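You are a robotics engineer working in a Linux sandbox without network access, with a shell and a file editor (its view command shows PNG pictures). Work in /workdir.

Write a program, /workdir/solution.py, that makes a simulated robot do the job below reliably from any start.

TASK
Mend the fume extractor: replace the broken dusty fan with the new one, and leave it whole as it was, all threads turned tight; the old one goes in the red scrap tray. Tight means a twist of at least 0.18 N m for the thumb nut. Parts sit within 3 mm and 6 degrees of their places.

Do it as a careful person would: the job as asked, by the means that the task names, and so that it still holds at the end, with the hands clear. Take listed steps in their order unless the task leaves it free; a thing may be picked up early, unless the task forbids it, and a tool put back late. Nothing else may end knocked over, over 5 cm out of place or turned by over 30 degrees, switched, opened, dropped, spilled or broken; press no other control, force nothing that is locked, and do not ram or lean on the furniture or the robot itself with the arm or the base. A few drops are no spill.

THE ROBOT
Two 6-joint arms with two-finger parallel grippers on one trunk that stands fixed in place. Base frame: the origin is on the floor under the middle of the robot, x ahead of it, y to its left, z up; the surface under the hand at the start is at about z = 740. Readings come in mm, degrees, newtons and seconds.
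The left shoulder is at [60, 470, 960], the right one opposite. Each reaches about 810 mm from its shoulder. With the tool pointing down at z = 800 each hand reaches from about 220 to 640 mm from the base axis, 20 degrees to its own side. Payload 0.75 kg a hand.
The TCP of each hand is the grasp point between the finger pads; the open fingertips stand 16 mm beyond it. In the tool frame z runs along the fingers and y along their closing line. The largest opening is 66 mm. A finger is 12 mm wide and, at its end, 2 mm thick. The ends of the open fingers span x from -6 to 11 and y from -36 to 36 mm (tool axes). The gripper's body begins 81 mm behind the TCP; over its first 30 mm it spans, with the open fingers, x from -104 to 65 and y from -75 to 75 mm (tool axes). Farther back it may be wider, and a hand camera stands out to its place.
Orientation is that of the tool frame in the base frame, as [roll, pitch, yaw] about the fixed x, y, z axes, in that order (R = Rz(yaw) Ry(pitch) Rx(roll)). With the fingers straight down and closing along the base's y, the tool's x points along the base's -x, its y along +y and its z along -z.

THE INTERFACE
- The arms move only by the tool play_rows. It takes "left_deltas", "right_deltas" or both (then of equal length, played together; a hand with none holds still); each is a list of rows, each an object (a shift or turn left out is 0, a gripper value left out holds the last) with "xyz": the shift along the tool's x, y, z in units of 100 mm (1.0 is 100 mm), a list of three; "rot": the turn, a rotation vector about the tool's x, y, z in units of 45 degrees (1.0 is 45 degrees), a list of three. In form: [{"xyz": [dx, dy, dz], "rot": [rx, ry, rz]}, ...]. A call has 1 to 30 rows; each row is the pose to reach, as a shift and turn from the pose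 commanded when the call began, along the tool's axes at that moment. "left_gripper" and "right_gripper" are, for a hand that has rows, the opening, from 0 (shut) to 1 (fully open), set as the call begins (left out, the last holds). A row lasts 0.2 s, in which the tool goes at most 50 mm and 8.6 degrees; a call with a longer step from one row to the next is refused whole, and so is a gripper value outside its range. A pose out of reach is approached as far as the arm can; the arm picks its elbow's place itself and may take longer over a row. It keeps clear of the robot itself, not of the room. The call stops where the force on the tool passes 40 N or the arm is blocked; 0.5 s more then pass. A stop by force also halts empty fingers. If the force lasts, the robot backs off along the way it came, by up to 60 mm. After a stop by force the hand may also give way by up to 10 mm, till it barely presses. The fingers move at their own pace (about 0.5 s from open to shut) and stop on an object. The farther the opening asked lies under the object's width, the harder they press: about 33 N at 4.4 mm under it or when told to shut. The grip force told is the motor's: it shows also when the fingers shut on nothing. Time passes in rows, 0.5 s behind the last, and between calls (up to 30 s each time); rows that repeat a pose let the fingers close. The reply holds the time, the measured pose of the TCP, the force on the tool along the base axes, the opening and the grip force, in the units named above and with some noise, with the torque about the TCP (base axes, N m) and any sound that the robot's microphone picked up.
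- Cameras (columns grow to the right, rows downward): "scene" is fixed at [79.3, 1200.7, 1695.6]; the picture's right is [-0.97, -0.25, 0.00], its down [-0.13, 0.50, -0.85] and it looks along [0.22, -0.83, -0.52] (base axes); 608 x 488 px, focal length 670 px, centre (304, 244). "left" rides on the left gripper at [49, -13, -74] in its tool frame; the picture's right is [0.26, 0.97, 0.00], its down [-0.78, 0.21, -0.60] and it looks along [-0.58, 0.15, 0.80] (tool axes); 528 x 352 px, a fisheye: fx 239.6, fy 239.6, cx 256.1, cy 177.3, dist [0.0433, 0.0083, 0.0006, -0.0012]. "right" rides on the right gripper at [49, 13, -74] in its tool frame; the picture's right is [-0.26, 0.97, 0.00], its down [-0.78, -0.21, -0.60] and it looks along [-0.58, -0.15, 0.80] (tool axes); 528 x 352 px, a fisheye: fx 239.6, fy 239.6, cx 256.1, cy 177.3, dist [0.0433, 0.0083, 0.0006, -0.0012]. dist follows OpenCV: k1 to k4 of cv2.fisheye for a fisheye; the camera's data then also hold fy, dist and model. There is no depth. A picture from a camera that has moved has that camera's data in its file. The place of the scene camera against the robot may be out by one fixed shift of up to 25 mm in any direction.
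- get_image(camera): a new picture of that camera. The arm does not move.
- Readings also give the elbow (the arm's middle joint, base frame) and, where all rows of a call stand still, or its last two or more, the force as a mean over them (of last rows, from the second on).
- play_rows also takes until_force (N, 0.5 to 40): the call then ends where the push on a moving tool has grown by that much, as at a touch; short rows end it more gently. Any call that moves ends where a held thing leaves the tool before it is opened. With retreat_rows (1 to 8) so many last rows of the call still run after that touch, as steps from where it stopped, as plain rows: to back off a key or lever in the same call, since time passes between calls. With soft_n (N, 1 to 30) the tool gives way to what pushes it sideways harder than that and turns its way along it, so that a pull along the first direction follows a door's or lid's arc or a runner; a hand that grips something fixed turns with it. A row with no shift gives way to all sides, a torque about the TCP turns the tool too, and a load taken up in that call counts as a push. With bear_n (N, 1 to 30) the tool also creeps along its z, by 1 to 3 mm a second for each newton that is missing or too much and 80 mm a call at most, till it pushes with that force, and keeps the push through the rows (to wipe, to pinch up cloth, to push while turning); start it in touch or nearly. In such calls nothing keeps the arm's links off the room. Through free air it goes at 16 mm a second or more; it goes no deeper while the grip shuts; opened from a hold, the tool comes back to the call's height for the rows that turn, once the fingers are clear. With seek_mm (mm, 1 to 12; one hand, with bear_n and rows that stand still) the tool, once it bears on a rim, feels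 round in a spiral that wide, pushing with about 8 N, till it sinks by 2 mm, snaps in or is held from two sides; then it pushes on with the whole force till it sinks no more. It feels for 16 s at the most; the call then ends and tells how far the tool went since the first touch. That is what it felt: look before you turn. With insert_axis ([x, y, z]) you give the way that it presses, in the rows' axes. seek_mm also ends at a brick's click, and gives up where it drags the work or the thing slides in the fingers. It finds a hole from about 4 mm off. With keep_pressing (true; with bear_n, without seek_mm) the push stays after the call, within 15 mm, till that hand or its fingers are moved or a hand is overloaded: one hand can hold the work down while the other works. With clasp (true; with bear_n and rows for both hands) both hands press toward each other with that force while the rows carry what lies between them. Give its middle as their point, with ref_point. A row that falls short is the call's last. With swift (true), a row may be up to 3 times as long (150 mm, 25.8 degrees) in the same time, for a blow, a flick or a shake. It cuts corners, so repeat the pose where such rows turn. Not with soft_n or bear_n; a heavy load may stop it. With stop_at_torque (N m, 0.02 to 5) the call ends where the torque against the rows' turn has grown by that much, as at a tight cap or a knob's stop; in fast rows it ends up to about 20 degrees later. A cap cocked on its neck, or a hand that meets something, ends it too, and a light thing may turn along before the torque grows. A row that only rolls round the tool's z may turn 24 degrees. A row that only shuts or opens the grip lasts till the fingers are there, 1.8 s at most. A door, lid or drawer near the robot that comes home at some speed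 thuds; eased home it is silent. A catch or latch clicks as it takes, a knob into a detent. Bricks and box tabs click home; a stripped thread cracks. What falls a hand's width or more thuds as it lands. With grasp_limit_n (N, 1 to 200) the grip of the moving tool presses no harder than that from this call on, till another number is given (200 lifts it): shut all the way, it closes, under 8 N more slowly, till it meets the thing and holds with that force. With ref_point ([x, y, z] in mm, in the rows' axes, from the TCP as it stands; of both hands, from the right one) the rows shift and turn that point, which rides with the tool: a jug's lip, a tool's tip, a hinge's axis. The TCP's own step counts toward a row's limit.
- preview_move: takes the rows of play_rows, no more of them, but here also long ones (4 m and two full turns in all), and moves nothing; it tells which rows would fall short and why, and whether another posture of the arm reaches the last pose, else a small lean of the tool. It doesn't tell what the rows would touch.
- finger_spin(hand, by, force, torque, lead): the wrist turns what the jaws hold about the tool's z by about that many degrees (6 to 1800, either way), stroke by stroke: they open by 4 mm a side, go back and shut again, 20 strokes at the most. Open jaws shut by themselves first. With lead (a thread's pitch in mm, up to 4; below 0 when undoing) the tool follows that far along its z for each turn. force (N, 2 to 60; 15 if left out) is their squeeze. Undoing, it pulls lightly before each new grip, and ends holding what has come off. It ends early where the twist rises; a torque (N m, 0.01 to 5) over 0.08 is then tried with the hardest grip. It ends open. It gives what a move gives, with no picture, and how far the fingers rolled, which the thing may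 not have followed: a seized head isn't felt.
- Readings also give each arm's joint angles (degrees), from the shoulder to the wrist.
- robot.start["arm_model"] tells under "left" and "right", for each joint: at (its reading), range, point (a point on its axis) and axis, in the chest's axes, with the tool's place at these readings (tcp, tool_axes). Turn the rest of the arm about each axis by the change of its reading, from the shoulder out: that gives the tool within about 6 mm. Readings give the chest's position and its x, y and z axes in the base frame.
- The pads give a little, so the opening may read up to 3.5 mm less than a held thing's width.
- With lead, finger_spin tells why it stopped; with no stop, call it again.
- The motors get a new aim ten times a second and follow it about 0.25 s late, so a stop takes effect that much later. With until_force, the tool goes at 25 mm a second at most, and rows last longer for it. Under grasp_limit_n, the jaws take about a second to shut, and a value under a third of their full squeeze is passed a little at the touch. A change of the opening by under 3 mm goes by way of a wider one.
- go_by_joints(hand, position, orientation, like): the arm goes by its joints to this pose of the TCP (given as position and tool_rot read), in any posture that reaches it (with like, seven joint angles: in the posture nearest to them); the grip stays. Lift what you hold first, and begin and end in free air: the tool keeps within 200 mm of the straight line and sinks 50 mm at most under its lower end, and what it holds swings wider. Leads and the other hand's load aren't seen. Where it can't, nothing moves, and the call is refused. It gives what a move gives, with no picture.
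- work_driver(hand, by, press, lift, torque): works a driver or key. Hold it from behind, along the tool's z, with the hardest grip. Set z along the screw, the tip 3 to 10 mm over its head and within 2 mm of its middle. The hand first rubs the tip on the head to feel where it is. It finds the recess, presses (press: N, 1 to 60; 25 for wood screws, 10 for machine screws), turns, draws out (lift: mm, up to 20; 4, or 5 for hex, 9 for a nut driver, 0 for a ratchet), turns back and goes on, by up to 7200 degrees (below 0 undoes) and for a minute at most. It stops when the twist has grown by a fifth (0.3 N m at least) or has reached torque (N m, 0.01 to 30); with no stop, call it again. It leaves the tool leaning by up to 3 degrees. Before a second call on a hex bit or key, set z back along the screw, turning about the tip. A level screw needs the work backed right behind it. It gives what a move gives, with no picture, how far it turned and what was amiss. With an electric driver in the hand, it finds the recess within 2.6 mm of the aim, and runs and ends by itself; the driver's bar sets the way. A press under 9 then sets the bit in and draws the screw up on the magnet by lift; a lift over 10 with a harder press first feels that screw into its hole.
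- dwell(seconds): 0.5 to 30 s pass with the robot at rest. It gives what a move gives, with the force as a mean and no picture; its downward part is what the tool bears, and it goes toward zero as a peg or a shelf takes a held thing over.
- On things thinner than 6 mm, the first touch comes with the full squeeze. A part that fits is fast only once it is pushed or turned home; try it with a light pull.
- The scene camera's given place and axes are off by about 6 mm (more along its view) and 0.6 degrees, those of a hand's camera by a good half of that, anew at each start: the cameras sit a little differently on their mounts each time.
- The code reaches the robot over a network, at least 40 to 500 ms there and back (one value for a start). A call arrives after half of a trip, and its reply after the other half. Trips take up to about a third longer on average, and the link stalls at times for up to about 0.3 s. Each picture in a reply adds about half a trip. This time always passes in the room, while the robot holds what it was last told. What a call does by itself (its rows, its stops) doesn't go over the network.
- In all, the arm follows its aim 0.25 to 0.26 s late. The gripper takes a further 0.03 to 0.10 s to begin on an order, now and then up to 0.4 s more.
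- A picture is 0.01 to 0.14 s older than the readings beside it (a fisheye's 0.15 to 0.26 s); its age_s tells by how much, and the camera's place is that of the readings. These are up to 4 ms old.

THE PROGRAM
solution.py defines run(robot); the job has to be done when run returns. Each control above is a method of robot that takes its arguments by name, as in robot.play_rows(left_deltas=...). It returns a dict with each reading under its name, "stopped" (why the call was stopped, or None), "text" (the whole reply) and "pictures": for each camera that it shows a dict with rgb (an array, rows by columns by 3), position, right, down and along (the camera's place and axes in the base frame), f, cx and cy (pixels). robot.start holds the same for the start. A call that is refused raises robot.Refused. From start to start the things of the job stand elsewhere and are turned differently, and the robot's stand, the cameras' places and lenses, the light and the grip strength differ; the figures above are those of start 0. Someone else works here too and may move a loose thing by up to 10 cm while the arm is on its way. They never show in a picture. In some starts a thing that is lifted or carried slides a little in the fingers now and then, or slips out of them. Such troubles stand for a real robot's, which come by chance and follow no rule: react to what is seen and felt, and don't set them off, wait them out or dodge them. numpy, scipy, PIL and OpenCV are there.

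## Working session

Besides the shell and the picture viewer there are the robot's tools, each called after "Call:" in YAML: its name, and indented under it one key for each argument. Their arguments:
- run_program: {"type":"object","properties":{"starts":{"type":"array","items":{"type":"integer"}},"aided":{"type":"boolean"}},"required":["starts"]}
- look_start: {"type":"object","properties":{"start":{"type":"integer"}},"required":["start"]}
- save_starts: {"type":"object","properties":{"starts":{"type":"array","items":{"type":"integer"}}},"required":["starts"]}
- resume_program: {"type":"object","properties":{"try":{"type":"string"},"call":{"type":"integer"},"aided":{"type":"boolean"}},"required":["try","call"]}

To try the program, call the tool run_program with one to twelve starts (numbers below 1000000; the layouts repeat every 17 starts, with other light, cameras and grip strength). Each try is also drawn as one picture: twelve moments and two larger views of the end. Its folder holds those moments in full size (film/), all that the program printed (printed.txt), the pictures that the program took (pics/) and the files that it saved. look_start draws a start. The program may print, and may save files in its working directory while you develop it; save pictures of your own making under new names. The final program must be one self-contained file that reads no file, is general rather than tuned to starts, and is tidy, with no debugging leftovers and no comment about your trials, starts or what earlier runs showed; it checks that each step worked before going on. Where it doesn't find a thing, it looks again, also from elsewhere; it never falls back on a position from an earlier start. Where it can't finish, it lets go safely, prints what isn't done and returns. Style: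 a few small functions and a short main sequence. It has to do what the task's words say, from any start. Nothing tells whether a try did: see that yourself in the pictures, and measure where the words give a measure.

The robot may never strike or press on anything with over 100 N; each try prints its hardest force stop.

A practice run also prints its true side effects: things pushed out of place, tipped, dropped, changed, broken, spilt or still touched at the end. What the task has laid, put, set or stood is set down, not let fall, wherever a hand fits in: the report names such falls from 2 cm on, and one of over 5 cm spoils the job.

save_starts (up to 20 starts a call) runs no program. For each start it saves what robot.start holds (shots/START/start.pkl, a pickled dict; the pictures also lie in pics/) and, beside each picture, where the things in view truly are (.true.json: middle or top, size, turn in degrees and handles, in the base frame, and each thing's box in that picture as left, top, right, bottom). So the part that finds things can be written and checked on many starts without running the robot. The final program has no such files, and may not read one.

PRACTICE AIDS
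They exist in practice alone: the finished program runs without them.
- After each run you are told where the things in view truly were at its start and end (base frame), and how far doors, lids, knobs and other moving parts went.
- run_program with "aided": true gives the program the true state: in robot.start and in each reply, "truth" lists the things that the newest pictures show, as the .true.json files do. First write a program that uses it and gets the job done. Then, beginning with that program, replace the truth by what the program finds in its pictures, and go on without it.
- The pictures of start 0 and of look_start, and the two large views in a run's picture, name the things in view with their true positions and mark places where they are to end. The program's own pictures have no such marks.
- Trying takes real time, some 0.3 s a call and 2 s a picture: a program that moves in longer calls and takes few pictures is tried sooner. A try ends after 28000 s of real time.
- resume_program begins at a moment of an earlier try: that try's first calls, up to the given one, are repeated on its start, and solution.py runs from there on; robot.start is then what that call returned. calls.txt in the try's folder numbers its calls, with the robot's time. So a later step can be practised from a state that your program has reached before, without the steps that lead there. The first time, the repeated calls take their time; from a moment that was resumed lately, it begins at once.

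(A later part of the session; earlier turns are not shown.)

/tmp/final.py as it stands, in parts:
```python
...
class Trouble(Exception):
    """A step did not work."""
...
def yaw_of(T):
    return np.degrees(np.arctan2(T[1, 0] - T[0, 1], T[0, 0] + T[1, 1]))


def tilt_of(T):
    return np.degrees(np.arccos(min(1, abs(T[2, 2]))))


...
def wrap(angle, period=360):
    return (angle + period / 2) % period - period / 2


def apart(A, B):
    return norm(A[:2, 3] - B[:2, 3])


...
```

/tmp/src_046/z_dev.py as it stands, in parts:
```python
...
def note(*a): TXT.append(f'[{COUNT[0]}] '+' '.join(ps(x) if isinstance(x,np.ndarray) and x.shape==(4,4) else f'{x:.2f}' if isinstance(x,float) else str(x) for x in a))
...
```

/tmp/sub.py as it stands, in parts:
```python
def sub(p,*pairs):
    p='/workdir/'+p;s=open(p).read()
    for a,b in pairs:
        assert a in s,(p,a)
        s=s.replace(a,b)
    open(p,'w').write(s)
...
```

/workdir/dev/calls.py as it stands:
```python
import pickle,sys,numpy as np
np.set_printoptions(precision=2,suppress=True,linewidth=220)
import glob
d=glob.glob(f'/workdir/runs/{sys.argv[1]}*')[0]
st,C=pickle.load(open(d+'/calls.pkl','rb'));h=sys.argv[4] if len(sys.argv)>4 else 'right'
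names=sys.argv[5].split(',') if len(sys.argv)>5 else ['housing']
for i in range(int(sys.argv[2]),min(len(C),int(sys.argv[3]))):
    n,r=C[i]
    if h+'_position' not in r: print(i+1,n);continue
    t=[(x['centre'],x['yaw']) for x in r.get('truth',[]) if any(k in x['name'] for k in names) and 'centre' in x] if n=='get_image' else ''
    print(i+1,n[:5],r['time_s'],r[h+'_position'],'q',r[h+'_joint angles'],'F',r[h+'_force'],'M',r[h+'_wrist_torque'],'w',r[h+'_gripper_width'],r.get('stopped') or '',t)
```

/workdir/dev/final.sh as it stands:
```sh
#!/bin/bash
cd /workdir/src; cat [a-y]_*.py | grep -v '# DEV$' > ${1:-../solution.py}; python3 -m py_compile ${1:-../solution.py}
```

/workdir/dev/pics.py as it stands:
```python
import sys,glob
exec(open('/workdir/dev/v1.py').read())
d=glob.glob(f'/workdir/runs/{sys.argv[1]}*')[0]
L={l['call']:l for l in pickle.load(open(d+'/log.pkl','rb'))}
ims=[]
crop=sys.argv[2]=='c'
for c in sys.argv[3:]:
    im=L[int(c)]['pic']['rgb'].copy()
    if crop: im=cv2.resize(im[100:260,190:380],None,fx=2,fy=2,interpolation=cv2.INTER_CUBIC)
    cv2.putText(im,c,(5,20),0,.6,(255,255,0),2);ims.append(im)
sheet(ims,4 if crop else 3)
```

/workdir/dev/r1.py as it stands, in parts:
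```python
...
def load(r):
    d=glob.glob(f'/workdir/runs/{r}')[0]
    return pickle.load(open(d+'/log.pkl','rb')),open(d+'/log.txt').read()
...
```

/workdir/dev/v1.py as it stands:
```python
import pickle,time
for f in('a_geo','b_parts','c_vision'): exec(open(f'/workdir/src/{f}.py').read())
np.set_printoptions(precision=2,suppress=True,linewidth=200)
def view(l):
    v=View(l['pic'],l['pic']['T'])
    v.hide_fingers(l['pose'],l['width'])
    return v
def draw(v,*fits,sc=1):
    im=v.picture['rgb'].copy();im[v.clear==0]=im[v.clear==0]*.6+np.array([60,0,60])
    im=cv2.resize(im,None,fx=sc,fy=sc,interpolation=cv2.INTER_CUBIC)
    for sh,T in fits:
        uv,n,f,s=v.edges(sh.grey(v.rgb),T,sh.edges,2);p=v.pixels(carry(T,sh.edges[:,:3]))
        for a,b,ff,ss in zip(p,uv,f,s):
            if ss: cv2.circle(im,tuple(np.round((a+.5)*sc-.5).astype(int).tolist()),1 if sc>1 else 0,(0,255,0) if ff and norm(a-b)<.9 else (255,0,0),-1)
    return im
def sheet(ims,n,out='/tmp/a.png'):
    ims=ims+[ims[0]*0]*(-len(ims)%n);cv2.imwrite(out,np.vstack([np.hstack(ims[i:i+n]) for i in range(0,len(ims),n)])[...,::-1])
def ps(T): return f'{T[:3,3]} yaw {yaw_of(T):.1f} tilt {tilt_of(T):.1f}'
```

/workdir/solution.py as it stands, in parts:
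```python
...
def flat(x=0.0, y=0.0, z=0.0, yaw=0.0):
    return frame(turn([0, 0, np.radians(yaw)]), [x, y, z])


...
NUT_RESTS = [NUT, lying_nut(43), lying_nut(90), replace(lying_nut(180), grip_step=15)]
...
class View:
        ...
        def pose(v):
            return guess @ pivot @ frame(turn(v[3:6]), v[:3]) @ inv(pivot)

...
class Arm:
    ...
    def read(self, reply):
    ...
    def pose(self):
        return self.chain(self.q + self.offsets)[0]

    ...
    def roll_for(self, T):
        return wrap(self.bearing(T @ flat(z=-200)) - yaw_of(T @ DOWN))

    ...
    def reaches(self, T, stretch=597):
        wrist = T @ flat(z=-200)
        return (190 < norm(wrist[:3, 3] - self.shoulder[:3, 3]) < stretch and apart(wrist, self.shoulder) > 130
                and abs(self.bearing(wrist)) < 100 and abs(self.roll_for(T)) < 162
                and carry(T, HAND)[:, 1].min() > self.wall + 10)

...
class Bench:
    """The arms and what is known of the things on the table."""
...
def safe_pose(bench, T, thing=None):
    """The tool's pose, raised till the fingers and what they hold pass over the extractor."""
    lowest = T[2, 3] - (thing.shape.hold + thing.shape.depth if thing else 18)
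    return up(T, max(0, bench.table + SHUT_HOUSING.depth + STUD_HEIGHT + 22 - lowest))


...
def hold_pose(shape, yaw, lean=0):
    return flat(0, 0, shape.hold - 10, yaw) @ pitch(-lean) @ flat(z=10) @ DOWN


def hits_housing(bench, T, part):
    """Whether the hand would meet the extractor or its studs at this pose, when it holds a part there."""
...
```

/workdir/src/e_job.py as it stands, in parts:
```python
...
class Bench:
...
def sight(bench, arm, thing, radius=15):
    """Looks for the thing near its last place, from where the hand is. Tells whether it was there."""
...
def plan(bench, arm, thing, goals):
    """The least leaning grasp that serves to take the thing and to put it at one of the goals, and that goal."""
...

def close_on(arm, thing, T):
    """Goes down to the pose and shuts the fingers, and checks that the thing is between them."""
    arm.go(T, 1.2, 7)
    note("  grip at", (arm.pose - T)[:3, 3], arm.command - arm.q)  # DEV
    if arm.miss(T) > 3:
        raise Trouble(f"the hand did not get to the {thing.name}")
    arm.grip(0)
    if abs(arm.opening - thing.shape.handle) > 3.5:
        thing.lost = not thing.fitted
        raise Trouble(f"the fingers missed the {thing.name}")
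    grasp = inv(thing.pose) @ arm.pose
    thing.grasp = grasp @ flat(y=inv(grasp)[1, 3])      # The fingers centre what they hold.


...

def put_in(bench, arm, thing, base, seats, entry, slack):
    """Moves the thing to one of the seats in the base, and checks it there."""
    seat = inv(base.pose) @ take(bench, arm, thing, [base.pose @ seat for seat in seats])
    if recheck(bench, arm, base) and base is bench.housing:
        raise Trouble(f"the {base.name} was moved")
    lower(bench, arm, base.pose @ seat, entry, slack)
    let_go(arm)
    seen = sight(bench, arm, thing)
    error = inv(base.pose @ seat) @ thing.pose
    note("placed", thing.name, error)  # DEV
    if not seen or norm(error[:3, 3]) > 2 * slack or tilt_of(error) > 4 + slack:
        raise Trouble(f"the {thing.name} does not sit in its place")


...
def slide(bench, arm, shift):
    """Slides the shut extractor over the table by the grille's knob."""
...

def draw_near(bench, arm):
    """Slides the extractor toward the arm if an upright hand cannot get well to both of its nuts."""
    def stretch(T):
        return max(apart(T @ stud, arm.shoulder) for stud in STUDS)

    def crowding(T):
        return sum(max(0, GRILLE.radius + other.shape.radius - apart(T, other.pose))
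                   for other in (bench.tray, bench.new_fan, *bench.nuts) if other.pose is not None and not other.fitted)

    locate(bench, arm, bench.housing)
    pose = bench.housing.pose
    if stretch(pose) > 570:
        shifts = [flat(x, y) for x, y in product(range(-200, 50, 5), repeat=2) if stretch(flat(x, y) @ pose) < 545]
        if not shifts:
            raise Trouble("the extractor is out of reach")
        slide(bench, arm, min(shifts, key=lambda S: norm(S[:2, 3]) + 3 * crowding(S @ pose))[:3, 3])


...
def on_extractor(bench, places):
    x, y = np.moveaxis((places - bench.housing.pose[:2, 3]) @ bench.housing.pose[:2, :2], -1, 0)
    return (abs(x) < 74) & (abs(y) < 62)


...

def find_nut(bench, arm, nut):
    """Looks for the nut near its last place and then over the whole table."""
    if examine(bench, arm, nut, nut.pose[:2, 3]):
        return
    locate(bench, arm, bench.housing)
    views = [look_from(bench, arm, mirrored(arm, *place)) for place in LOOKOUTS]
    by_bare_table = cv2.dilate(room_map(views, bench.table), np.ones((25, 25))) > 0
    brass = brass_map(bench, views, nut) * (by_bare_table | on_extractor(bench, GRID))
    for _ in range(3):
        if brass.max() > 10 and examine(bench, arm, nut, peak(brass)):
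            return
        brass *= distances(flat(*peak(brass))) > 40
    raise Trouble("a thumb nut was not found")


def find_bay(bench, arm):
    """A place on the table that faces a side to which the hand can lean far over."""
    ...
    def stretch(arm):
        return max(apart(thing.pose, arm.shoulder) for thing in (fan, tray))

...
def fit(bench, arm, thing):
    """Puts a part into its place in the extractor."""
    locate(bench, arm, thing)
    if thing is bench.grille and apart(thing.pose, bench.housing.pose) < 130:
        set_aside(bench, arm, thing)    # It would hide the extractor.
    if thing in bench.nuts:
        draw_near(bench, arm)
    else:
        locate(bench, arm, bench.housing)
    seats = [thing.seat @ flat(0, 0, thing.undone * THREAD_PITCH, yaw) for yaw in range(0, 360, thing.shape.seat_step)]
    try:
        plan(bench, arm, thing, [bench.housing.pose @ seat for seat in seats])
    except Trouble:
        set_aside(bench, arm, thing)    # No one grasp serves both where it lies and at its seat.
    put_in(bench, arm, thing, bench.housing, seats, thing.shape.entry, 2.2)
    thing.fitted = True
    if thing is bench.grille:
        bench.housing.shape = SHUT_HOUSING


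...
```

```bash
cd /workdir; python3 dev/pics.py 046_start187 f 442 456 459 ; cp /tmp/a.png /tmp/b.png; python3 dev/pics.py 046_start107 f 737 748 754 2>&1 | tail -1; python3 - <<'E'
import pickle
P=pickle.load(open('runs/046_start107/log.pkl','rb')); print([p['call'] for p in P if 720<p['call']<760])
E
tac runs/046_start108/log.txt | sed '/STEP fit a thumb nut/q' | tac | cut -c1-170 | head -90
```

```text
KeyError: 748
[731, 734, 737, 741, 744, 754, 759]
[631] STEP fit a thumb nut
[634]   see thumb nut [ 573.67 -560.46  756.3 ] 30 0 0.85; [ 573.9  -560.41  755.48] 27 0 0.78;
[637]   see extractor [ 281.37 -216.55  823.17] 86 0 0.99; [ 281.37 -216.55  823.17] 86 0 0.99;
[637] plan thumb nut 597 0 roll 5.44 0.87 [ 276.64 -278.37  844.37] yaw 85.6 tilt 0.0
[638] plan thumb nut 597 0 roll 5.44 0.87 [ 276.64 -278.37  844.37] yaw 85.6 tilt 0.0
[642]   see thumb nut [ 573.67 -560.46  756.3 ] 30 0 0.00;
[642] TROUBLE the thumb nut is not where it was
[650]   see thumb nut [ 573.67 -560.46  756.3 ] 30 0 0.00;
[660] examine [ 573.67 -560.46  741.76] yaw -10.0 tilt 0.0 34.289352 [ 640. -488.]
[664]   >> play_rows ['stopped in row 2 (right hand): the force on the tool passed its limit at 40 N (the readings are from after the stop); the commanded pose is now the
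[665] TROUBLE the right hand was stopped: stopped in row 2 (right hand): the force on the tool passed its limit at 40 N (the readings are from after the stop); the comman
[682] examine [ 573.67 -560.46  741.76] yaw -10.0 tilt 0.0 34.338997 [ 640. -488.]
[697]   go 5 4 [ 0.69 -0.85 11.49] 5.74
[699] examine [ 637.66 -491.86  741.76] yaw -2.2 tilt 0.0 38.239025 [ 644. -492.]
[699]   lies [0.18 0.19 0.19] 0.0: 0.799; 43: 0.767; 90: 0.697; 180: 0.870; [ 645.7  -492.63  751.06] yaw 0.0 tilt 0.0
[699]   uneven [0.01 0.04 0.05]
[699]    T thumb nut [304.0, -158.0, 829.0] -176.00 0 [822.0, 837.0]
[699]    T thumb nut [650.0, -500.0, 747.0] -151.00 0 [740.0, 755.0]
[706]   see thumb nut [ 638.09 -491.01  757.22] 1 0 0.83; [ 638.04 -491.08  757.58] -0 1 0.80;
[712]   go 5 4 [ 2.61 -2.8  -0.56] 3.83
[716]   see extractor [ 281.54 -216.46  823.15] 86 0 0.95; [ 281.54 -216.46  823.15] 86 0 0.95;
[716] plan thumb nut 597 0 roll 12.05 0.86 [ 276.81 -278.28  844.35] yaw 55.6 tilt 0.0
[717] plan thumb nut 597 0 roll 12.05 0.86 [ 276.81 -278.28  844.35] yaw 55.6 tilt 0.0
[723]   see thumb nut [ 636.94 -490.94  756.31] -1 1 0.92; [ 636.87 -490.86  756.53] 1 1 0.92;
[729]   go 5 1.20 [ 2.33 -0.81  6.46] 3.23
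[729]   grip at [ 2.33 -0.81  6.46] [ 0.39  2.02 -1.5   0.62 -0.42  0.08]
[729] TROUBLE the hand did not get to the thumb nut
[737]   see thumb nut [ 639.07 -494.15  754.65] 13 0 0.98; [ 639.36 -494.33  753.75] -4 1 0.95;
[741]   see extractor [ 281.31 -216.62  823.1 ] 86 0 0.99; [ 281.31 -216.62  823.1 ] 86 0 0.99;
[741] plan thumb nut 597 0 roll -0.36 0.89 [ 276.56 -278.44  844.3 ] yaw 55.6 tilt 0.0
[742] plan thumb nut 597 0 roll -0.36 0.89 [ 276.56 -278.44  844.3 ] yaw 55.6 tilt 0.0
[747]   see thumb nut [ 640.03 -493.89  752.47] 26 0 0.64; [ 639.78 -493.9   753.29] 11 1 0.63;
[749]   grip at [ 0.42 -0.48 -1.69] [-0.2  -0.75 -0.32  0.17 -0.08 -0.25]
[754]   see extractor [ 280.89 -217.06  823.14] 86 0 0.99; [ 280.89 -217.06  823.14] 86 0 0.99;
[758]   held [-2.74  0.23 -4.68] yaw 13.3 tilt 21.2 0.48
[765]   held [-4.81  1.21 -1.35] yaw 0.3 tilt 24.2 0.44
[765] lowered thumb nut [0.62 3.11 8.41] yaw -11.7 tilt 6.2
[769]   held [-3.97  1.15 -5.03] yaw -1.5 tilt 47.9 0.49
[769] TROUBLE the thumb nut has turned in the fingers
[772]   held [-3.96  1.54 -4.02] yaw -6.1 tilt 44.8 0.54
[774]   >> play_rows ["stopped in row 5 (right hand): the force on the tool changed by as much as was asked; the commanded pose now lies on the row's line, as far along a
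[775] TROUBLE the thumb nut slipped out of the fingers
[790] examine [ 276.34 -278.19  741.76] yaw 41.6 tilt 0.0 73.142975 [ 296. -280.]
[790]   lies [0.2  0.19 0.23] 0.0: 0.928; 43: 0.873; 90: 0.823; 180: 1.007; [ 295.08 -279.08  832.4 ] yaw 0.0 tilt 0.0
[790]   uneven [0.1  0.2  0.31]
[790]    T thumb nut [304.0, -158.0, 829.0] -176.00 0 [822.0, 837.0]
[790]    T thumb nut [310.0, -280.0, 829.0] -81.00 180 [822.0, 837.0]
[805] bay [ 352.   -588.    741.76] yaw 43.0 tilt 0.0 199.00
[805] upright 180 False [ 352.   -588.    741.76] yaw 43.0 tilt 0.0
[806] plan thumb nut 597 0 roll 26.11 -35.00 [ 352.   -588.    751.06] yaw 43.0 tilt 0.0
[809]   see thumb nut [ 294.77 -278.53  832.4 ] 49 0 0.92; [ 294.77 -278.44  832.4 ] 35 1 0.90;
[810]   grip at [-0.04  0.75 -0.05] [ 0.1  -0.17  0.3  -0.03 -0.15 -0.02]
[815]   set t 1244.70 [ 352.35 -587.53  760.32] F [-4.3, 1.1, 1.0] M [0.08, 0.12, -0.02] w 24.50 lag [ 0.17 -0.28 -0.76 -0.41  0.14  0.49]
[828] examine [ 352.   -588.    741.76] yaw -22.0 tilt 0.0 41.120945 [ 356. -588.]
[828]   lies [0.2  0.19 0.1 ] 0.0: 0.864; 43: 0.823; 90: 0.764; 180: 0.970; [ 351.64 -589.36  751.06] yaw 0.0 tilt 0.0
[828]   uneven [0.09 0.08 0.14]
[828]    T thumb nut [304.0, -158.0, 829.0] -176.00 0 [822.0, 837.0]
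[828]    T thumb nut [364.0, -592.0, 747.0] -87.00 180 [740.0, 755.0]
[828] upright 180 True [ 352.   -588.    741.76] yaw 43.0 tilt 0.0
[829] plan thumb nut 597 40 roll 133.00 -46.18 [ 355.35 -584.88  755.66] yaw -137.0 tilt 80.0
[834]   see thumb nut [ 355.68 -588.09  751.06] 35 1 0.53; [ 351.24 -590.78  751.06] 42 0 0.25;
[835]   grip at [-0.2  -0.   -0.49] [-0.18 -0.18 -0.69 -0.01  0.28  0.22]
[841]   set t 1307.00 [ 361.7  -580.98  765.25] F [-5.5, 2.2, 9.1] M [0.0, 0.13, -0.04] w 23.50 lag [-0.15  0.23 -0.78 -0.26 -0.21  0.28]
[855] examine [ 355.35 -584.88  741.76] yaw -21.3 tilt 0.0 47.269108 [ 352. -588.]
[855]   lies [0.17 0.14 0.19] 0.0: 0.885; 43: 0.913; 90: 0.958; 180: 0.891; [ 349.74 -586.96  758.88] yaw -140.0 tilt 0.0
[855]    T thumb nut [304.0, -158.0, 829.0] -176.00 0 [822.0, 837.0]
[855]    T thumb nut [363.0, -588.0, 752.0] 131.00 90 [735.0, 770.0]
[855] upright 90 False [ 352.   -588.    741.76] yaw 43.0 tilt 0.0
[856] plan thumb nut 597 0 roll -62.01 115.00 [ 352.   -588.    758.88] yaw 43.0 tilt 0.0
[860]   see thumb nut [ 348.02 -586.08  758.88] -139 0 0.59; [ 348.53 -586.03  758.88] -144 0 0.52;
[861]   grip at [-0.25  1.05 -0.02] [-0.09 -0.22  0.21 -0.5  -0.48  0.25]
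[867]   set t 1363.30 [ 352.48 -587.26  764.58] F [-0.4, 0.7, 6.7] M [0.04, 0.17, 0.03] w 24.50 lag [-0.07  0.02  0.02 -0.34 -0.12  0.12]
[880] examine [ 352.   -588.    741.76] yaw -22.0 tilt 0.0 45.72368 [ 356. -592.]
[880]   lies [0.19 0.16 0.15] 0.0: 0.880; 43: 0.905; 90: 0.949; 180: 0.889; [ 350.33 -590.5   758.88] yaw 40.0 tilt 0.0
[880]    T thumb nut [304.0, -158.0, 829.0] -176.00 0 [822.0, 837.0]
[880]    T thumb nut [361.0, -596.0, 752.0] -49.00 90 [735.0, 770.0]
[880] upright 90 True [ 352.   -588.    741.76] yaw 43.0 tilt 0.0
[881] plan thumb nut 597 40 roll -44.91 133.28 [ 355.35 -584.88  753.86] yaw -137.0 tilt 80.0
[885]   see thumb nut [ 352.44 -590.97  758.88] 41 1 0.67; [ 351.52 -590.36  758.88] 43 1 0.57;
[887]   grip at [ 0.85  0.03 -0.2 ] [-0.29 -1.71 -0.7  -0.12  0.03  0.04]
[893]   set t 1415.40 [ 357.13 -583.49  761.94] F [-3.5, 1.0, 1.6] M [-0.01, 0.06, 0.03] w 24.90 lag [-0.18  0.01 -0.62 -0.29 -0.3   0.35]
[906] examine [ 355.35 -584.88  741.76] yaw -21.3 tilt 0.0 41.659866 [ 352. -592.]
[906]   lies [0.2  0.2  0.04] 0.0: 0.966; 43: 0.925; 90: 0.857; 180: 0.966; [ 349.93 -588.44  756.76] yaw 0.0 tilt 0.0
[906]   uneven [0.02 0.02 0.01]
[906]    T thumb nut [304.0, -158.0, 829.0] -176.00 0 [822.0, 837.0]
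[906]    T thumb nut [362.0, -591.0, 747.0] 166.00 0 [740.0, 755.0]
[909]   see thumb nut [ 349.51 -586.81  755.94] 8 0 0.83; [ 348.46 -587.87  757.61] 0 1 0.81;
[912]   see extractor [ 281.5  -216.63  823.02] 86 0 0.97; [ 281.5  -216.63  823.02] 86 0 0.97;
[912] plan thumb nut 597 0 roll -0.31 -14.12 [ 276.73 -278.45  844.22] yaw 85.6 tilt 0.0
[913] plan thumb nut 597 0 roll -0.31 -14.12 [ 276.73 -278.45  844.22] yaw 85.6 tilt 0.0
```

View /tmp/b.png

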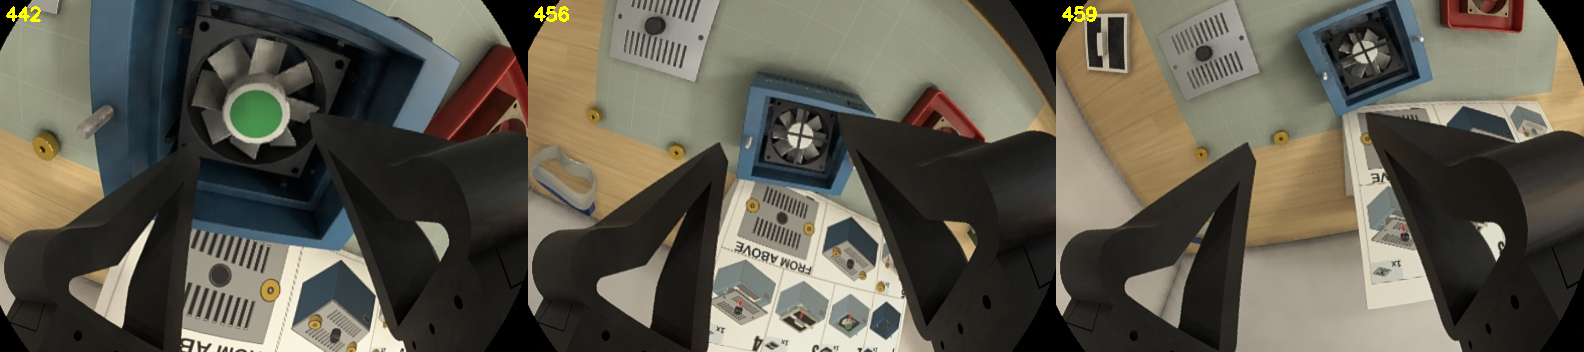

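```bash
cd /workdir; cat > /tmp/f107.py <<'E'
import pickle,types,sys
exec(open(sys.argv[1]).read())
start=pickle.load(open('runs/046_start107/calls.pkl','rb'))[0]
robot=types.SimpleNamespace(start=start,Refused=KeyError)
b=Bench(robot); arm=b.right; arm.wall=-780; b.table=740.4
b.housing.pose=flat(434.8,-119,822,-67.4)
nut=b.nuts[0]; nut.shape=NUT_RESTS[2]; nut.pose=flat(454.4,-4.4,757.5,70); nut.fitted=False
for a in (b.right,b.left):
  for yaw in (0,180):
    for lean in range(-40,41,8):
        G=hold_pose(nut.shape,yaw,lean); T=nut.pose@G; w=T@flat(z=-200)
        print(a.hand,yaw,lean,'stretch',round(norm(w[:3,3]-a.shoulder[:3,3])),'roll',round(a.roll_for(T)),'reach',a.reaches(T,606),a.reaches(safe_pose(b,T,nut),606),'hit',hits_housing(b,T,nut.pose))
E
python3 /tmp/f107.py solution.py; python3 dev/pics.py 046_start107 f 737 741 754; cp /tmp/a.png /tmp/b.png; python3 dev/pics.py 046_start108 f 660 682 699 706 723 747; python3 dev/calls.py 046_start108 660 666 | cut -c1-250
```

```text
right 0 -40 stretch 740 roll -17 reach False False hit False
right 0 -32 stretch 716 roll -17 reach False False hit False
right 0 -24 stretch 691 roll -18 reach False False hit False
right 0 -16 stretch 665 roll -19 reach False False hit True
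right 0 -8 stretch 638 roll -19 reach False False hit True
right 0 0 stretch 610 roll -20 reach False False hit True
right 0 8 stretch 583 roll -21 reach True True hit True
right 0 16 stretch 556 roll -22 reach True True hit True
right 0 24 stretch 531 roll -23 reach True True hit True
right 0 32 stretch 508 roll -25 reach True True hit True
right 0 40 stretch 488 roll -26 reach True True hit True
right 180 -40 stretch 488 roll 154 reach True True hit True
right 180 -32 stretch 508 roll 155 reach True True hit True
right 180 -24 stretch 531 roll 157 reach True True hit True
right 180 -16 stretch 556 roll 158 reach True True hit True
right 180 -8 stretch 583 roll 159 reach True True hit True
right 180 0 stretch 610 roll 160 reach False False hit False
right 180 8 stretch 638 roll 161 reach False False hit False
right 180 16 stretch 665 roll 161 reach False False hit False
right 180 24 stretch 691 roll 162 reach False False hit False
right 180 32 stretch 716 roll 163 reach False False hit False
right 180 40 stretch 740 roll 163 reach False False hit False
left 0 -40 stretch 563 roll -108 reach True True hit False
left 0 -32 stretch 570 roll -111 reach True True hit False
left 0 -24 stretch 579 roll -113 reach True True hit False
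left 0 -16 stretch 590 roll -115 reach True True hit True
left 0 -8 stretch 603 roll -118 reach True False hit True
left 0 0 stretch 617 roll -120 reach False False hit True
left 0 8 stretch 632 roll -123 reach False False hit True
left 0 16 stretch 648 roll -125 reach False False hit True
left 0 24 stretch 664 roll -127 reach False False hit True
left 0 32 stretch 681 roll -128 reach False False hit True
left 0 40 stretch 696 roll -130 reach False False hit True
left 180 -40 stretch 696 roll 50 reach False False hit True
left 180 -32 stretch 681 roll 52 reach False False hit True
left 180 -24 stretch 664 roll 53 reach False False hit True
left 180 -16 stretch 648 roll 55 reach False False hit True
left 180 -8 stretch 632 roll 57 reach False False hit True
left 180 0 stretch 617 roll 60 reach False False hit False
left 180 8 stretch 603 roll 62 reach True False hit False
left 180 16 stretch 590 roll 65 reach True True hit False
left 180 24 stretch 579 roll 67 reach True True hit False
left 180 32 stretch 570 roll 69 reach True True hit False
left 180 40 stretch 563 roll 72 reach True True hit False
661 play_ 1011.2 [644.6, -491.7, 884.8] q [-3.5, 51.2, 0.0, 42.3, 4.0, 82.5, 56.8] F [-10.1, 0.9, 0.5] M [0.0, -0.18, 0.0] w 65.9  
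662 play_ 1013.6 [664.9, -448.9, 894.2] q [0.7, 60.5, 0.0, 22.5, 4.0, 92.1, 108.8] F [-13.8, -1.1, -0.3] M [0.03, -0.1, -0.03] w 66.1  
663 play_ 1014.6 [662.1, -445.7, 892.7] q [1.0, 60.2, 0.0, 23.3, 4.1, 92.3, 108.7] F [-32.9, -0.5, -2.0] M [-0.03, 0.01, 0.01] w 66.1  
664 play_ 1015.7 [659.7, -446.8, 878.4] q [0.9, 61.0, 0.0, 24.5, 4.1, 91.7, 108.7] F [10.7, 0.2, -0.6] M [0.02, 0.16, 0.02] w 66.1 stopped in row 2 (right hand): the force on the tool passed its limit at 40 N (the readings are from after the stop); t
665 go_by 1016.5 [662.9, -446.7, 885.8] q [0.9, 60.3, 0.0, 24.4, 4.0, 91.2, 108.6] F [1.0, 0.6, 1.5] M [0.04, -0.04, 0.01] w 66.1  
666 go_by 1017.4 [661.0, -447.1, 876.1] q [0.9, 61.3, 0.0, 24.3, 3.9, 91.4, 108.7] F [8.0, 0.1, -0.6] M [0.04, 0.1, -0.02] w 66.1  
```

View /tmp/b.png

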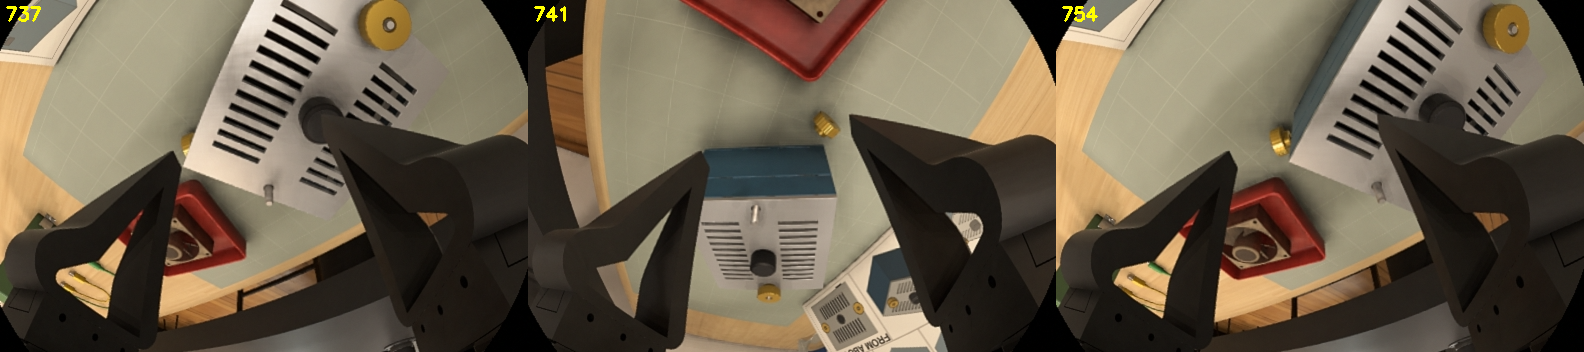

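View /tmp/a.png

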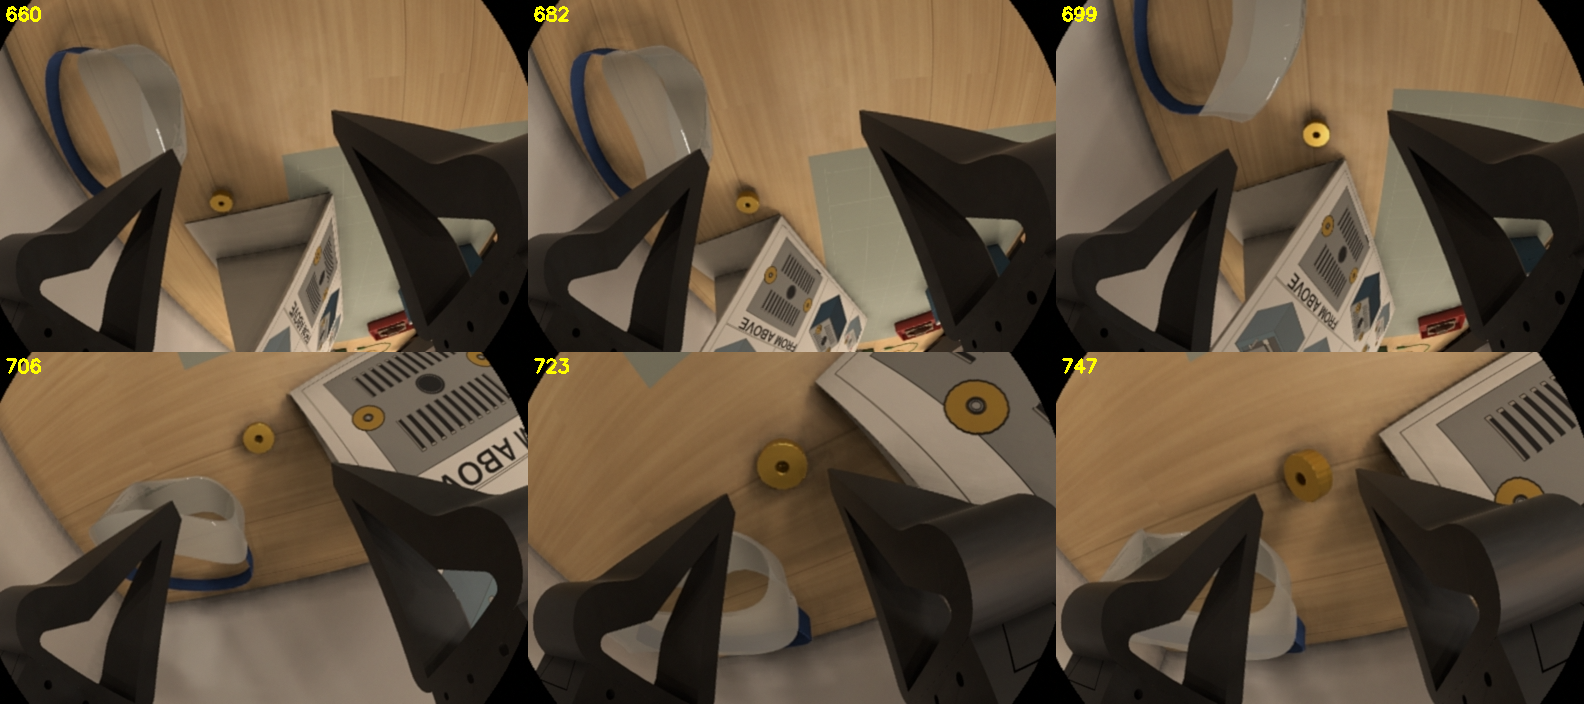

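```bash
cd /workdir; python3 - <<'E'
exec(open('/tmp/sub.py').read())
sub('src/e_job.py',
('''def close_on(arm, thing, T):''','''def can_move(bench, arm, thing, goals):
    with suppress(Trouble):
        return bool(plan(bench, arm, thing, goals))
    return False


def close_on(arm, thing, T):'''),
('''def put_in(bench, arm, thing, base, seats, entry, slack):
    """Moves the thing to one of the seats in the base, and checks it there."""
''','''def sits(thing, seat, slack):
    error, period = inv(seat) @ thing.pose, thing.shape.period
    askew = abs(wrap(yaw_of(error), period)) if period else 0
    return norm(error[:3, 3]) < 2 * slack and max(tilt_of(error), askew) < 4 + slack


def put_in(bench, arm, thing, base, seats, entry, slack):
    """Moves the thing to one of the seats in the base, unless it is there already, and checks it there."""
    if sits(thing, base.pose @ seats[0], slack):
        return
'''),
('''    seen = sight(bench, arm, thing)
    error = inv(base.pose @ seat) @ thing.pose
    note("placed", thing.name, error)  # DEV
    if not seen or norm(error[:3, 3]) > 2 * slack or tilt_of(error) > 4 + slack:
        raise Trouble(f"the {thing.name} does not sit in its place")
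''','''    if not (sight(bench, arm, thing) and sits(thing, base.pose @ seat, slack)):
        raise Trouble(f"the {thing.name} does not sit in its place")
    note("placed", thing.name, inv(base.pose @ seat) @ thing.pose)  # DEV
'''),
('''def draw_near(bench, arm):
    """Slides the extractor toward the arm if an upright hand cannot get well to both of its nuts."""
''','''def draw_near(bench, arm, blocked=None):
    """Slides the extractor if an upright hand cannot get well to both of its nuts, or to free a blocked thing."""
'''),
('''    if stretch(pose) > 570:
        shifts = [flat(x, y) for x, y in product(range(-200, 50, 5), repeat=2) if stretch(flat(x, y) @ pose) < 545]
''','''    if blocked or stretch(pose) > 570:
        shifts = [S for x, y in product(range(-200, 50, 5), range(-200, 105, 5))
                  if stretch(T := (S := flat(x, y)) @ pose) < 545 and (not blocked or apart(T, blocked.pose) > 185)]
'''),
('''    find_nut(bench, arm, nut)
    bay = find_bay(bench, arm) if nut.shape.tilt else None
''','''    find_nut(bench, arm, nut)
    if not can_move(bench, arm, nut, [nut.pose]) and not on_extractor(bench, nut.pose[:2, 3]):
        draw_near(bench, arm, blocked=nut)
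    bay = find_bay(bench, arm) if nut.shape.tilt else None
'''),
('''    try:
        plan(bench, arm, thing, [bench.housing.pose @ seat for seat in seats])
    except Trouble:
        set_aside''','''    if not can_move(bench, arm, thing, [bench.housing.pose @ seat for seat in seats]):
        set_aside'''))
E
sed -n '/^def draw_near/,/^def put_back/p' src/e_job.py; dev/mk.sh - 046_start187 420; grep -h "placed" runs/04[26]*/log.txt | awk '{y=$(NF-2); if (y<0) y=-y; if ($3!="thumb") print y, $0}' | sort -rn | head -5
```

```text
def draw_near(bench, arm, blocked=None):
    """Slides the extractor if an upright hand cannot get well to both of its nuts, or to free a blocked thing."""
    def stretch(T):
        return max(apart(T @ stud, arm.shoulder) for stud in STUDS)

    def crowding(T):
        return sum(max(0, GRILLE.radius + other.shape.radius - apart(T, other.pose))
                   for other in (bench.tray, bench.new_fan, *bench.nuts) if other.pose is not None and not other.fitted)

    locate(bench, arm, bench.housing)
    pose = bench.housing.pose
    if blocked or stretch(pose) > 570:
        shifts = [S for x, y in product(range(-200, 50, 5), range(-200, 105, 5))
                  if stretch(T := (S := flat(x, y)) @ pose) < 545 and (not blocked or apart(T, blocked.pose) > 185)]
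        if not shifts:
            raise Trouble("the extractor is out of reach")
        slide(bench, arm, min(shifts, key=lambda S: norm(S[:2, 3]) + 3 * crowding(S @ pose))[:3, 3])


def put_back(bench, arm):
1.2 [418] placed old fan [-4.46 -3.62 -0.39] yaw -1.2 tilt 0.0
0.6 [442] placed old fan [-2.9  -2.47  1.22] yaw 0.6 tilt 0.0
0.6 [429] placed old fan [-5.79 -4.98  0.03] yaw -0.6 tilt 0.0
0.5 [505] placed grille [0.47 0.12 0.52] yaw 0.5 tilt 0.0
0.5 [478] placed filter [-0.12  0.62 -0.02] yaw -0.5 tilt 0.0
```

Call:
resume_program:
  try: "046_start187"
  call: 420
  aided: true

```text
start 187: the program ran to its end; ended at 1252 s after 371 calls; force stops 0; side effects: none; picture: runs/047_start187/film.png
truly, at the start (base frame, mm): extractor housing middle [449.0, -167.0, 789.0], turned -81.0 degrees; new fan middle [275.0, -235.0, 758.0], turned 161.0 degrees; carbon filter middle [449.0, -167.0, 805.0], turned -81.0 degrees; extractor grille middle [449.0, -167.0, 828.0], turned -81.0 degrees; thumb nut middle [439.0, -105.0, 829.0], turned -81.0 degrees; thumb nut middle [458.0, -228.0, 829.0], turned -81.0 degrees; scrap top [375.0, 46.0, 744.0], turned -95.0 degrees; red scrap tray middle [375.0, 46.0, 755.0], turned -95.0 degrees; safety goggles middle [730.0, -567.0, 777.0], turned -105.0 degrees; leaflet middle [657.0, -20.0, 873.0], turned -97.0 degrees
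truly, at the end (base frame, mm): extractor housing middle [445.0, -168.0, 789.0], turned -79.0 degrees; new fan middle [445.0, -168.0, 772.0], turned -169.0 degrees; carbon filter middle [446.0, -167.0, 805.0], turned -79.0 degrees; extractor grille middle [445.0, -168.0, 828.0], turned -78.0 degrees; thumb nut middle [433.0, -107.0, 829.0], turned -108.0 degrees; thumb nut middle [458.0, -229.0, 829.0], turned -108.0 degrees; broken dusty fan middle [376.0, 47.0, 762.0], turned -96.0 degrees; scrap top [375.0, 47.0, 744.0], turned -95.0 degrees; green plug middle [384.0, 396.0, 746.0], turned -90.0 degrees; yellow plug middle [384.0, 510.0, 746.0], turned -90.0 degrees
Setback: the new fan slipped out of the fingers.
A thumb nut is tight, at 0.37 N m.
A thumb nut is tight, at 0.46 N m.
The extractor is mended.
```

```bash
cd /workdir; python3 - <<'E'
exec(open('/tmp/sub.py').read())
sub('src/e_job.py',
('''        shifts = [S for x, y in product(range(-200, 50, 5), range(-200, 105, 5))
                  if stretch(T := (S := flat(x, y)) @ pose) < 545 and (not blocked or apart(T, blocked.pose) > 185)]
        if not shifts:
            raise Trouble("the extractor is out of reach")
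        slide(bench, arm, min(shifts, key=lambda S: norm(S[:2, 3]) + 3 * crowding(S @ pose))[:3, 3])
''','''        places = [flat(x, y) @ pose for x, y in product(range(-200, 50, 5), range(-200, 105, 5))]
        places = [T for T in places if stretch(T) < 545 and (not blocked or apart(T, blocked.pose) > 185)]
        if not places:
            raise Trouble("the extractor is out of reach")
        slide(bench, arm, (min(places, key=lambda T: apart(T, pose) + 3 * crowding(T)) - pose)[:3, 3])
'''))
E
dev/mk.sh - 046_start107 722
```

```text
(no output)
```

Call:
resume_program:
  try: "046_start107"
  call: 722
  aided: true

```text
start 107: the program ran to its end; ended at 1519 s after 211 calls; force stops 0; side effects: none; picture: runs/048_start107/film.png
truly, at the start (base frame, mm): extractor housing middle [439.0, -120.0, 789.0], turned -66.0 degrees; new fan middle [412.0, -284.0, 758.0], turned -67.0 degrees; carbon filter middle [439.0, -120.0, 805.0], turned -66.0 degrees; extractor grille middle [439.0, -120.0, 828.0], turned -66.0 degrees; thumb nut middle [414.0, -63.0, 829.0], turned -66.0 degrees; thumb nut middle [465.0, -177.0, 829.0], turned -66.0 degrees; scrap top [384.0, 115.0, 744.0], turned -106.0 degrees; red scrap tray middle [384.0, 115.0, 755.0], turned -106.0 degrees; green plug middle [434.0, 346.0, 746.0], turned -90.0 degrees
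truly, at the end (base frame, mm): extractor housing middle [434.0, -183.0, 789.0], turned -64.0 degrees; new fan middle [434.0, -183.0, 772.0], turned -64.0 degrees; carbon filter middle [434.0, -182.0, 805.0], turned -64.0 degrees; extractor grille middle [433.0, -183.0, 828.0], turned -64.0 degrees; thumb nut middle [456.0, -8.0, 752.0], turned -19.0 degrees; thumb nut middle [460.0, -239.0, 829.0], turned -101.0 degrees; broken dusty fan middle [386.0, 121.0, 762.0], turned -16.0 degrees; scrap top [384.0, 115.0, 744.0], turned -106.0 degrees; yellow plug middle [434.0, 460.0, 746.0], turned -90.0 degrees; green plug middle [434.0, 346.0, 746.0], turned -90.0 degrees
A thumb nut is tight, at 0.37 N m.
Setback: the thumb nut slipped out of the fingers.
Setback: the thumb nut is out of reach.
Setback: the thumb nut is out of reach.
Setback: the thumb nut is out of reach.
Setback: the thumb nut is out of reach.
Setback: the thumb nut is out of reach.
Could not fit a thumb nut: the thumb nut is out of reach. Not done: fit a thumb nut; tighten a thumb nut; leave the extractor in its place; draw the hand back.
```

```bash
cd /workdir; dev/final.sh; sed -n '/^\[722\]/,$p' runs/048_start107/log.txt | cut -c1-170 | head -36; sed -i 's/flat(434.8,-119,822,-67.4)/flat(431,-182,822,-64.5)/; s/(b.right,b.left)/(b.right,)/' /tmp/f107.py; python3 /tmp/f107.py solution.py
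```

```text
[722] TROUBLE the thumb nut slipped out of the fingers
[737] examine [410.94 -60.87 740.41] yaw 49.4 tilt 0.0 46.433575 [448.  -4.]
[748] examine [454.5   -2.   740.41] yaw 49.9 tilt 0.0 58.26995 [460.  -4.]
[748]   lies [0.17 0.17 0.14] 0.0: 0.876; 43: 0.899; 90: 0.959; 180: 0.860; [454.2   -5.   757.53] yaw 70.0 tilt 0.0
[748]    T thumb nut [456.0, -8.0, 752.0] -19.00 90 [736.0, 769.0]
[748]    T thumb nut [462.0, -177.0, 829.0] -104.00 0 [822.0, 837.0]
[751]   see extractor [ 434.6  -119.13  822.32] -67 0 0.92; [ 434.6  -119.13  822.32] -67 0 0.92;
[751] plan extractor 597 0 roll 5.37 -0.90 [ 434.6  -189.13  822.32] yaw -67.3 tilt 0.0
[757]   see extractor [ 434.28 -119.07  822.18] -67 0 0.91; [ 434.28 -119.07  822.18] -67 0 0.91;
[759]   grip at [ 0.5   0.32 -1.13] [-0.12 -2.87  0.11  0.19 -0.06  0.26]
[768]   see extractor [ 430.46 -180.22  821.83] -64 0 0.92; [ 430.46 -180.22  821.83] -64 0 0.92;
[768] plan extractor 597 0 roll -3.46 -0.90 [ 434.6  -189.13  822.32] yaw -67.3 tilt 0.0
[772]   see extractor [ 430.34 -180.16  822.02] -64 0 0.90; [ 430.34 -180.16  822.02] -64 0 0.90;
[773]   grip at [-0.59  0.18 -0.91] [ 0.31 -0.23  0.13 -0.22 -0.24  0.02]
[782]   see extractor [ 430.52 -183.04  821.96] -64 0 0.94; [ 430.52 -183.04  821.96] -64 0 0.94;
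[797] bay [ 384.   -484.    740.41] yaw -67.5 tilt 0.0 194.15
[797] upright 90 False [ 384.   -484.    740.41] yaw -67.5 tilt 0.0
[798] TROUBLE the thumb nut is out of reach
[812] examine [454.2   -5.   740.41] yaw 49.7 tilt 0.0 56.679726 [460.  -4.]
[812]   lies [0.17 0.2  0.18] 0.0: 0.883; 43: 0.908; 90: 0.983; 180: 0.869; [454.53  -4.53 757.53] yaw 70.0 tilt 0.0
[812]    T thumb nut [456.0, -8.0, 752.0] -19.00 90 [736.0, 769.0]
[812]    T thumb nut [460.0, -239.0, 829.0] -101.00 0 [822.0, 837.0]
[815]   see extractor [ 430.45 -183.16  822.1 ] -64 0 0.92; [ 430.45 -183.16  822.1 ] -64 0 0.92;
[831] bay [ 400.   -492.    740.41] yaw -43.7 tilt 0.0 207.00
[831] upright 90 False [ 400.   -492.    740.41] yaw -43.7 tilt 0.0
[832] TROUBLE the thumb nut is out of reach
[846] examine [454.53  -4.53 740.41] yaw 49.7 tilt 0.0 59.857307 [460.  -4.]
[846]   lies [0.17 0.19 0.18] 0.0: 0.885; 43: 0.907; 90: 0.981; 180: 0.870; [454.    -5.2  757.53] yaw 70.0 tilt 0.0
[846]    T thumb nut [456.0, -8.0, 752.0] -19.00 90 [736.0, 769.0]
[846]    T thumb nut [460.0, -239.0, 829.0] -101.00 0 [822.0, 837.0]
[849]   see extractor [ 430.64 -183.16  822.11] -64 0 0.93; [ 430.64 -183.16  822.11] -64 0 0.93;
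[864] bay [ 404.   -492.    740.41] yaw -43.7 tilt 0.0 207.71
[864] upright 90 False [ 404.   -492.    740.41] yaw -43.7 tilt 0.0
[865] TROUBLE the thumb nut is out of reach
[879] examine [454.    -5.2  740.41] yaw 49.7 tilt 0.0 57.836525 [460.  -4.]
[879]   lies [0.17 0.19 0.18] 0.0: 0.883; 43: 0.907; 90: 0.980; 180: 0.867; [453.71  -5.1  757.53] yaw 70.0 tilt 0.0
right 0 -40 stretch 740 roll -17 reach False False hit False
right 0 -32 stretch 716 roll -17 reach False False hit False
right 0 -24 stretch 691 roll -18 reach False False hit False
right 0 -16 stretch 665 roll -19 reach False False hit False
right 0 -8 stretch 638 roll -19 reach False False hit False
right 0 0 stretch 610 roll -20 reach False False hit True
right 0 8 stretch 583 roll -21 reach True True hit True
right 0 16 stretch 556 roll -22 reach True True hit True
right 0 24 stretch 531 roll -23 reach True True hit True
right 0 32 stretch 508 roll -25 reach True True hit True
right 0 40 stretch 488 roll -26 reach True True hit True
right 180 -40 stretch 488 roll 154 reach True True hit True
right 180 -32 stretch 508 roll 155 reach True True hit True
right 180 -24 stretch 531 roll 157 reach True True hit True
right 180 -16 stretch 556 roll 158 reach True True hit True
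right 180 -8 stretch 583 roll 159 reach True True hit True
right 180 0 stretch 610 roll 160 reach False False hit False
right 180 8 stretch 638 roll 161 reach False False hit False
right 180 16 stretch 665 roll 161 reach False False hit False
right 180 24 stretch 691 roll 162 reach False False hit False
right 180 32 stretch 716 roll 163 reach False False hit False
right 180 40 stretch 740 roll 163 reach False False hit False
```

```bash
cd /workdir; sed -i 's/apart(T, blocked.pose) > 185/apart(T, blocked.pose) > 220/' src/e_job.py; dev/mk.sh - 046_start107 722
```

```text
(no output)
```

Call:
resume_program:
  try: "046_start107"
  call: 722
  aided: true

```text
start 107: the program ran to its end; ended at 2076 s after 618 calls; force stops 0; side effects: none; picture: runs/049_start107/film.png
truly, at the start (base frame, mm): extractor housing middle [439.0, -120.0, 789.0], turned -66.0 degrees; new fan middle [412.0, -284.0, 758.0], turned -67.0 degrees; carbon filter middle [439.0, -120.0, 805.0], turned -66.0 degrees; extractor grille middle [439.0, -120.0, 828.0], turned -66.0 degrees; thumb nut middle [414.0, -63.0, 829.0], turned -66.0 degrees; thumb nut middle [465.0, -177.0, 829.0], turned -66.0 degrees; scrap top [384.0, 115.0, 744.0], turned -106.0 degrees; red scrap tray middle [384.0, 115.0, 755.0], turned -106.0 degrees; green plug middle [434.0, 346.0, 746.0], turned -90.0 degrees
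truly, at the end (base frame, mm): extractor housing middle [440.0, -128.0, 789.0], turned -62.0 degrees; carbon filter middle [441.0, -128.0, 805.0], turned -62.0 degrees; extractor grille middle [440.0, -128.0, 828.0], turned -62.0 degrees; thumb nut middle [412.0, -73.0, 829.0], turned 146.0 degrees; thumb nut middle [469.0, -183.0, 829.0], turned -99.0 degrees; broken dusty fan middle [386.0, 121.0, 762.0], turned -16.0 degrees; scrap top [384.0, 115.0, 744.0], turned -106.0 degrees; leaflet middle [705.0, -178.0, 873.0], turned -94.0 degrees; red scrap tray middle [384.0, 115.0, 755.0], turned -106.0 degrees; yellow plug middle [434.0, 460.0, 746.0], turned -90.0 degrees; green plug middle [434.0, 346.0, 746.0], turned -90.0 degrees
A thumb nut is tight, at 0.37 N m.
Setback: the thumb nut slipped out of the fingers.
A thumb nut is tight, at 0.37 N m.
Setback: the extractor does not slide.
Setback: the extractor does not slide.
Setback: the extractor does not slide.
Setback: the extractor does not slide.
Setback: the extractor does not slide.
Setback: the extractor does not slide.
Could not leave the extractor in its place: the extractor does not slide. Not done: leave the extractor in its place; draw the hand back.
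```

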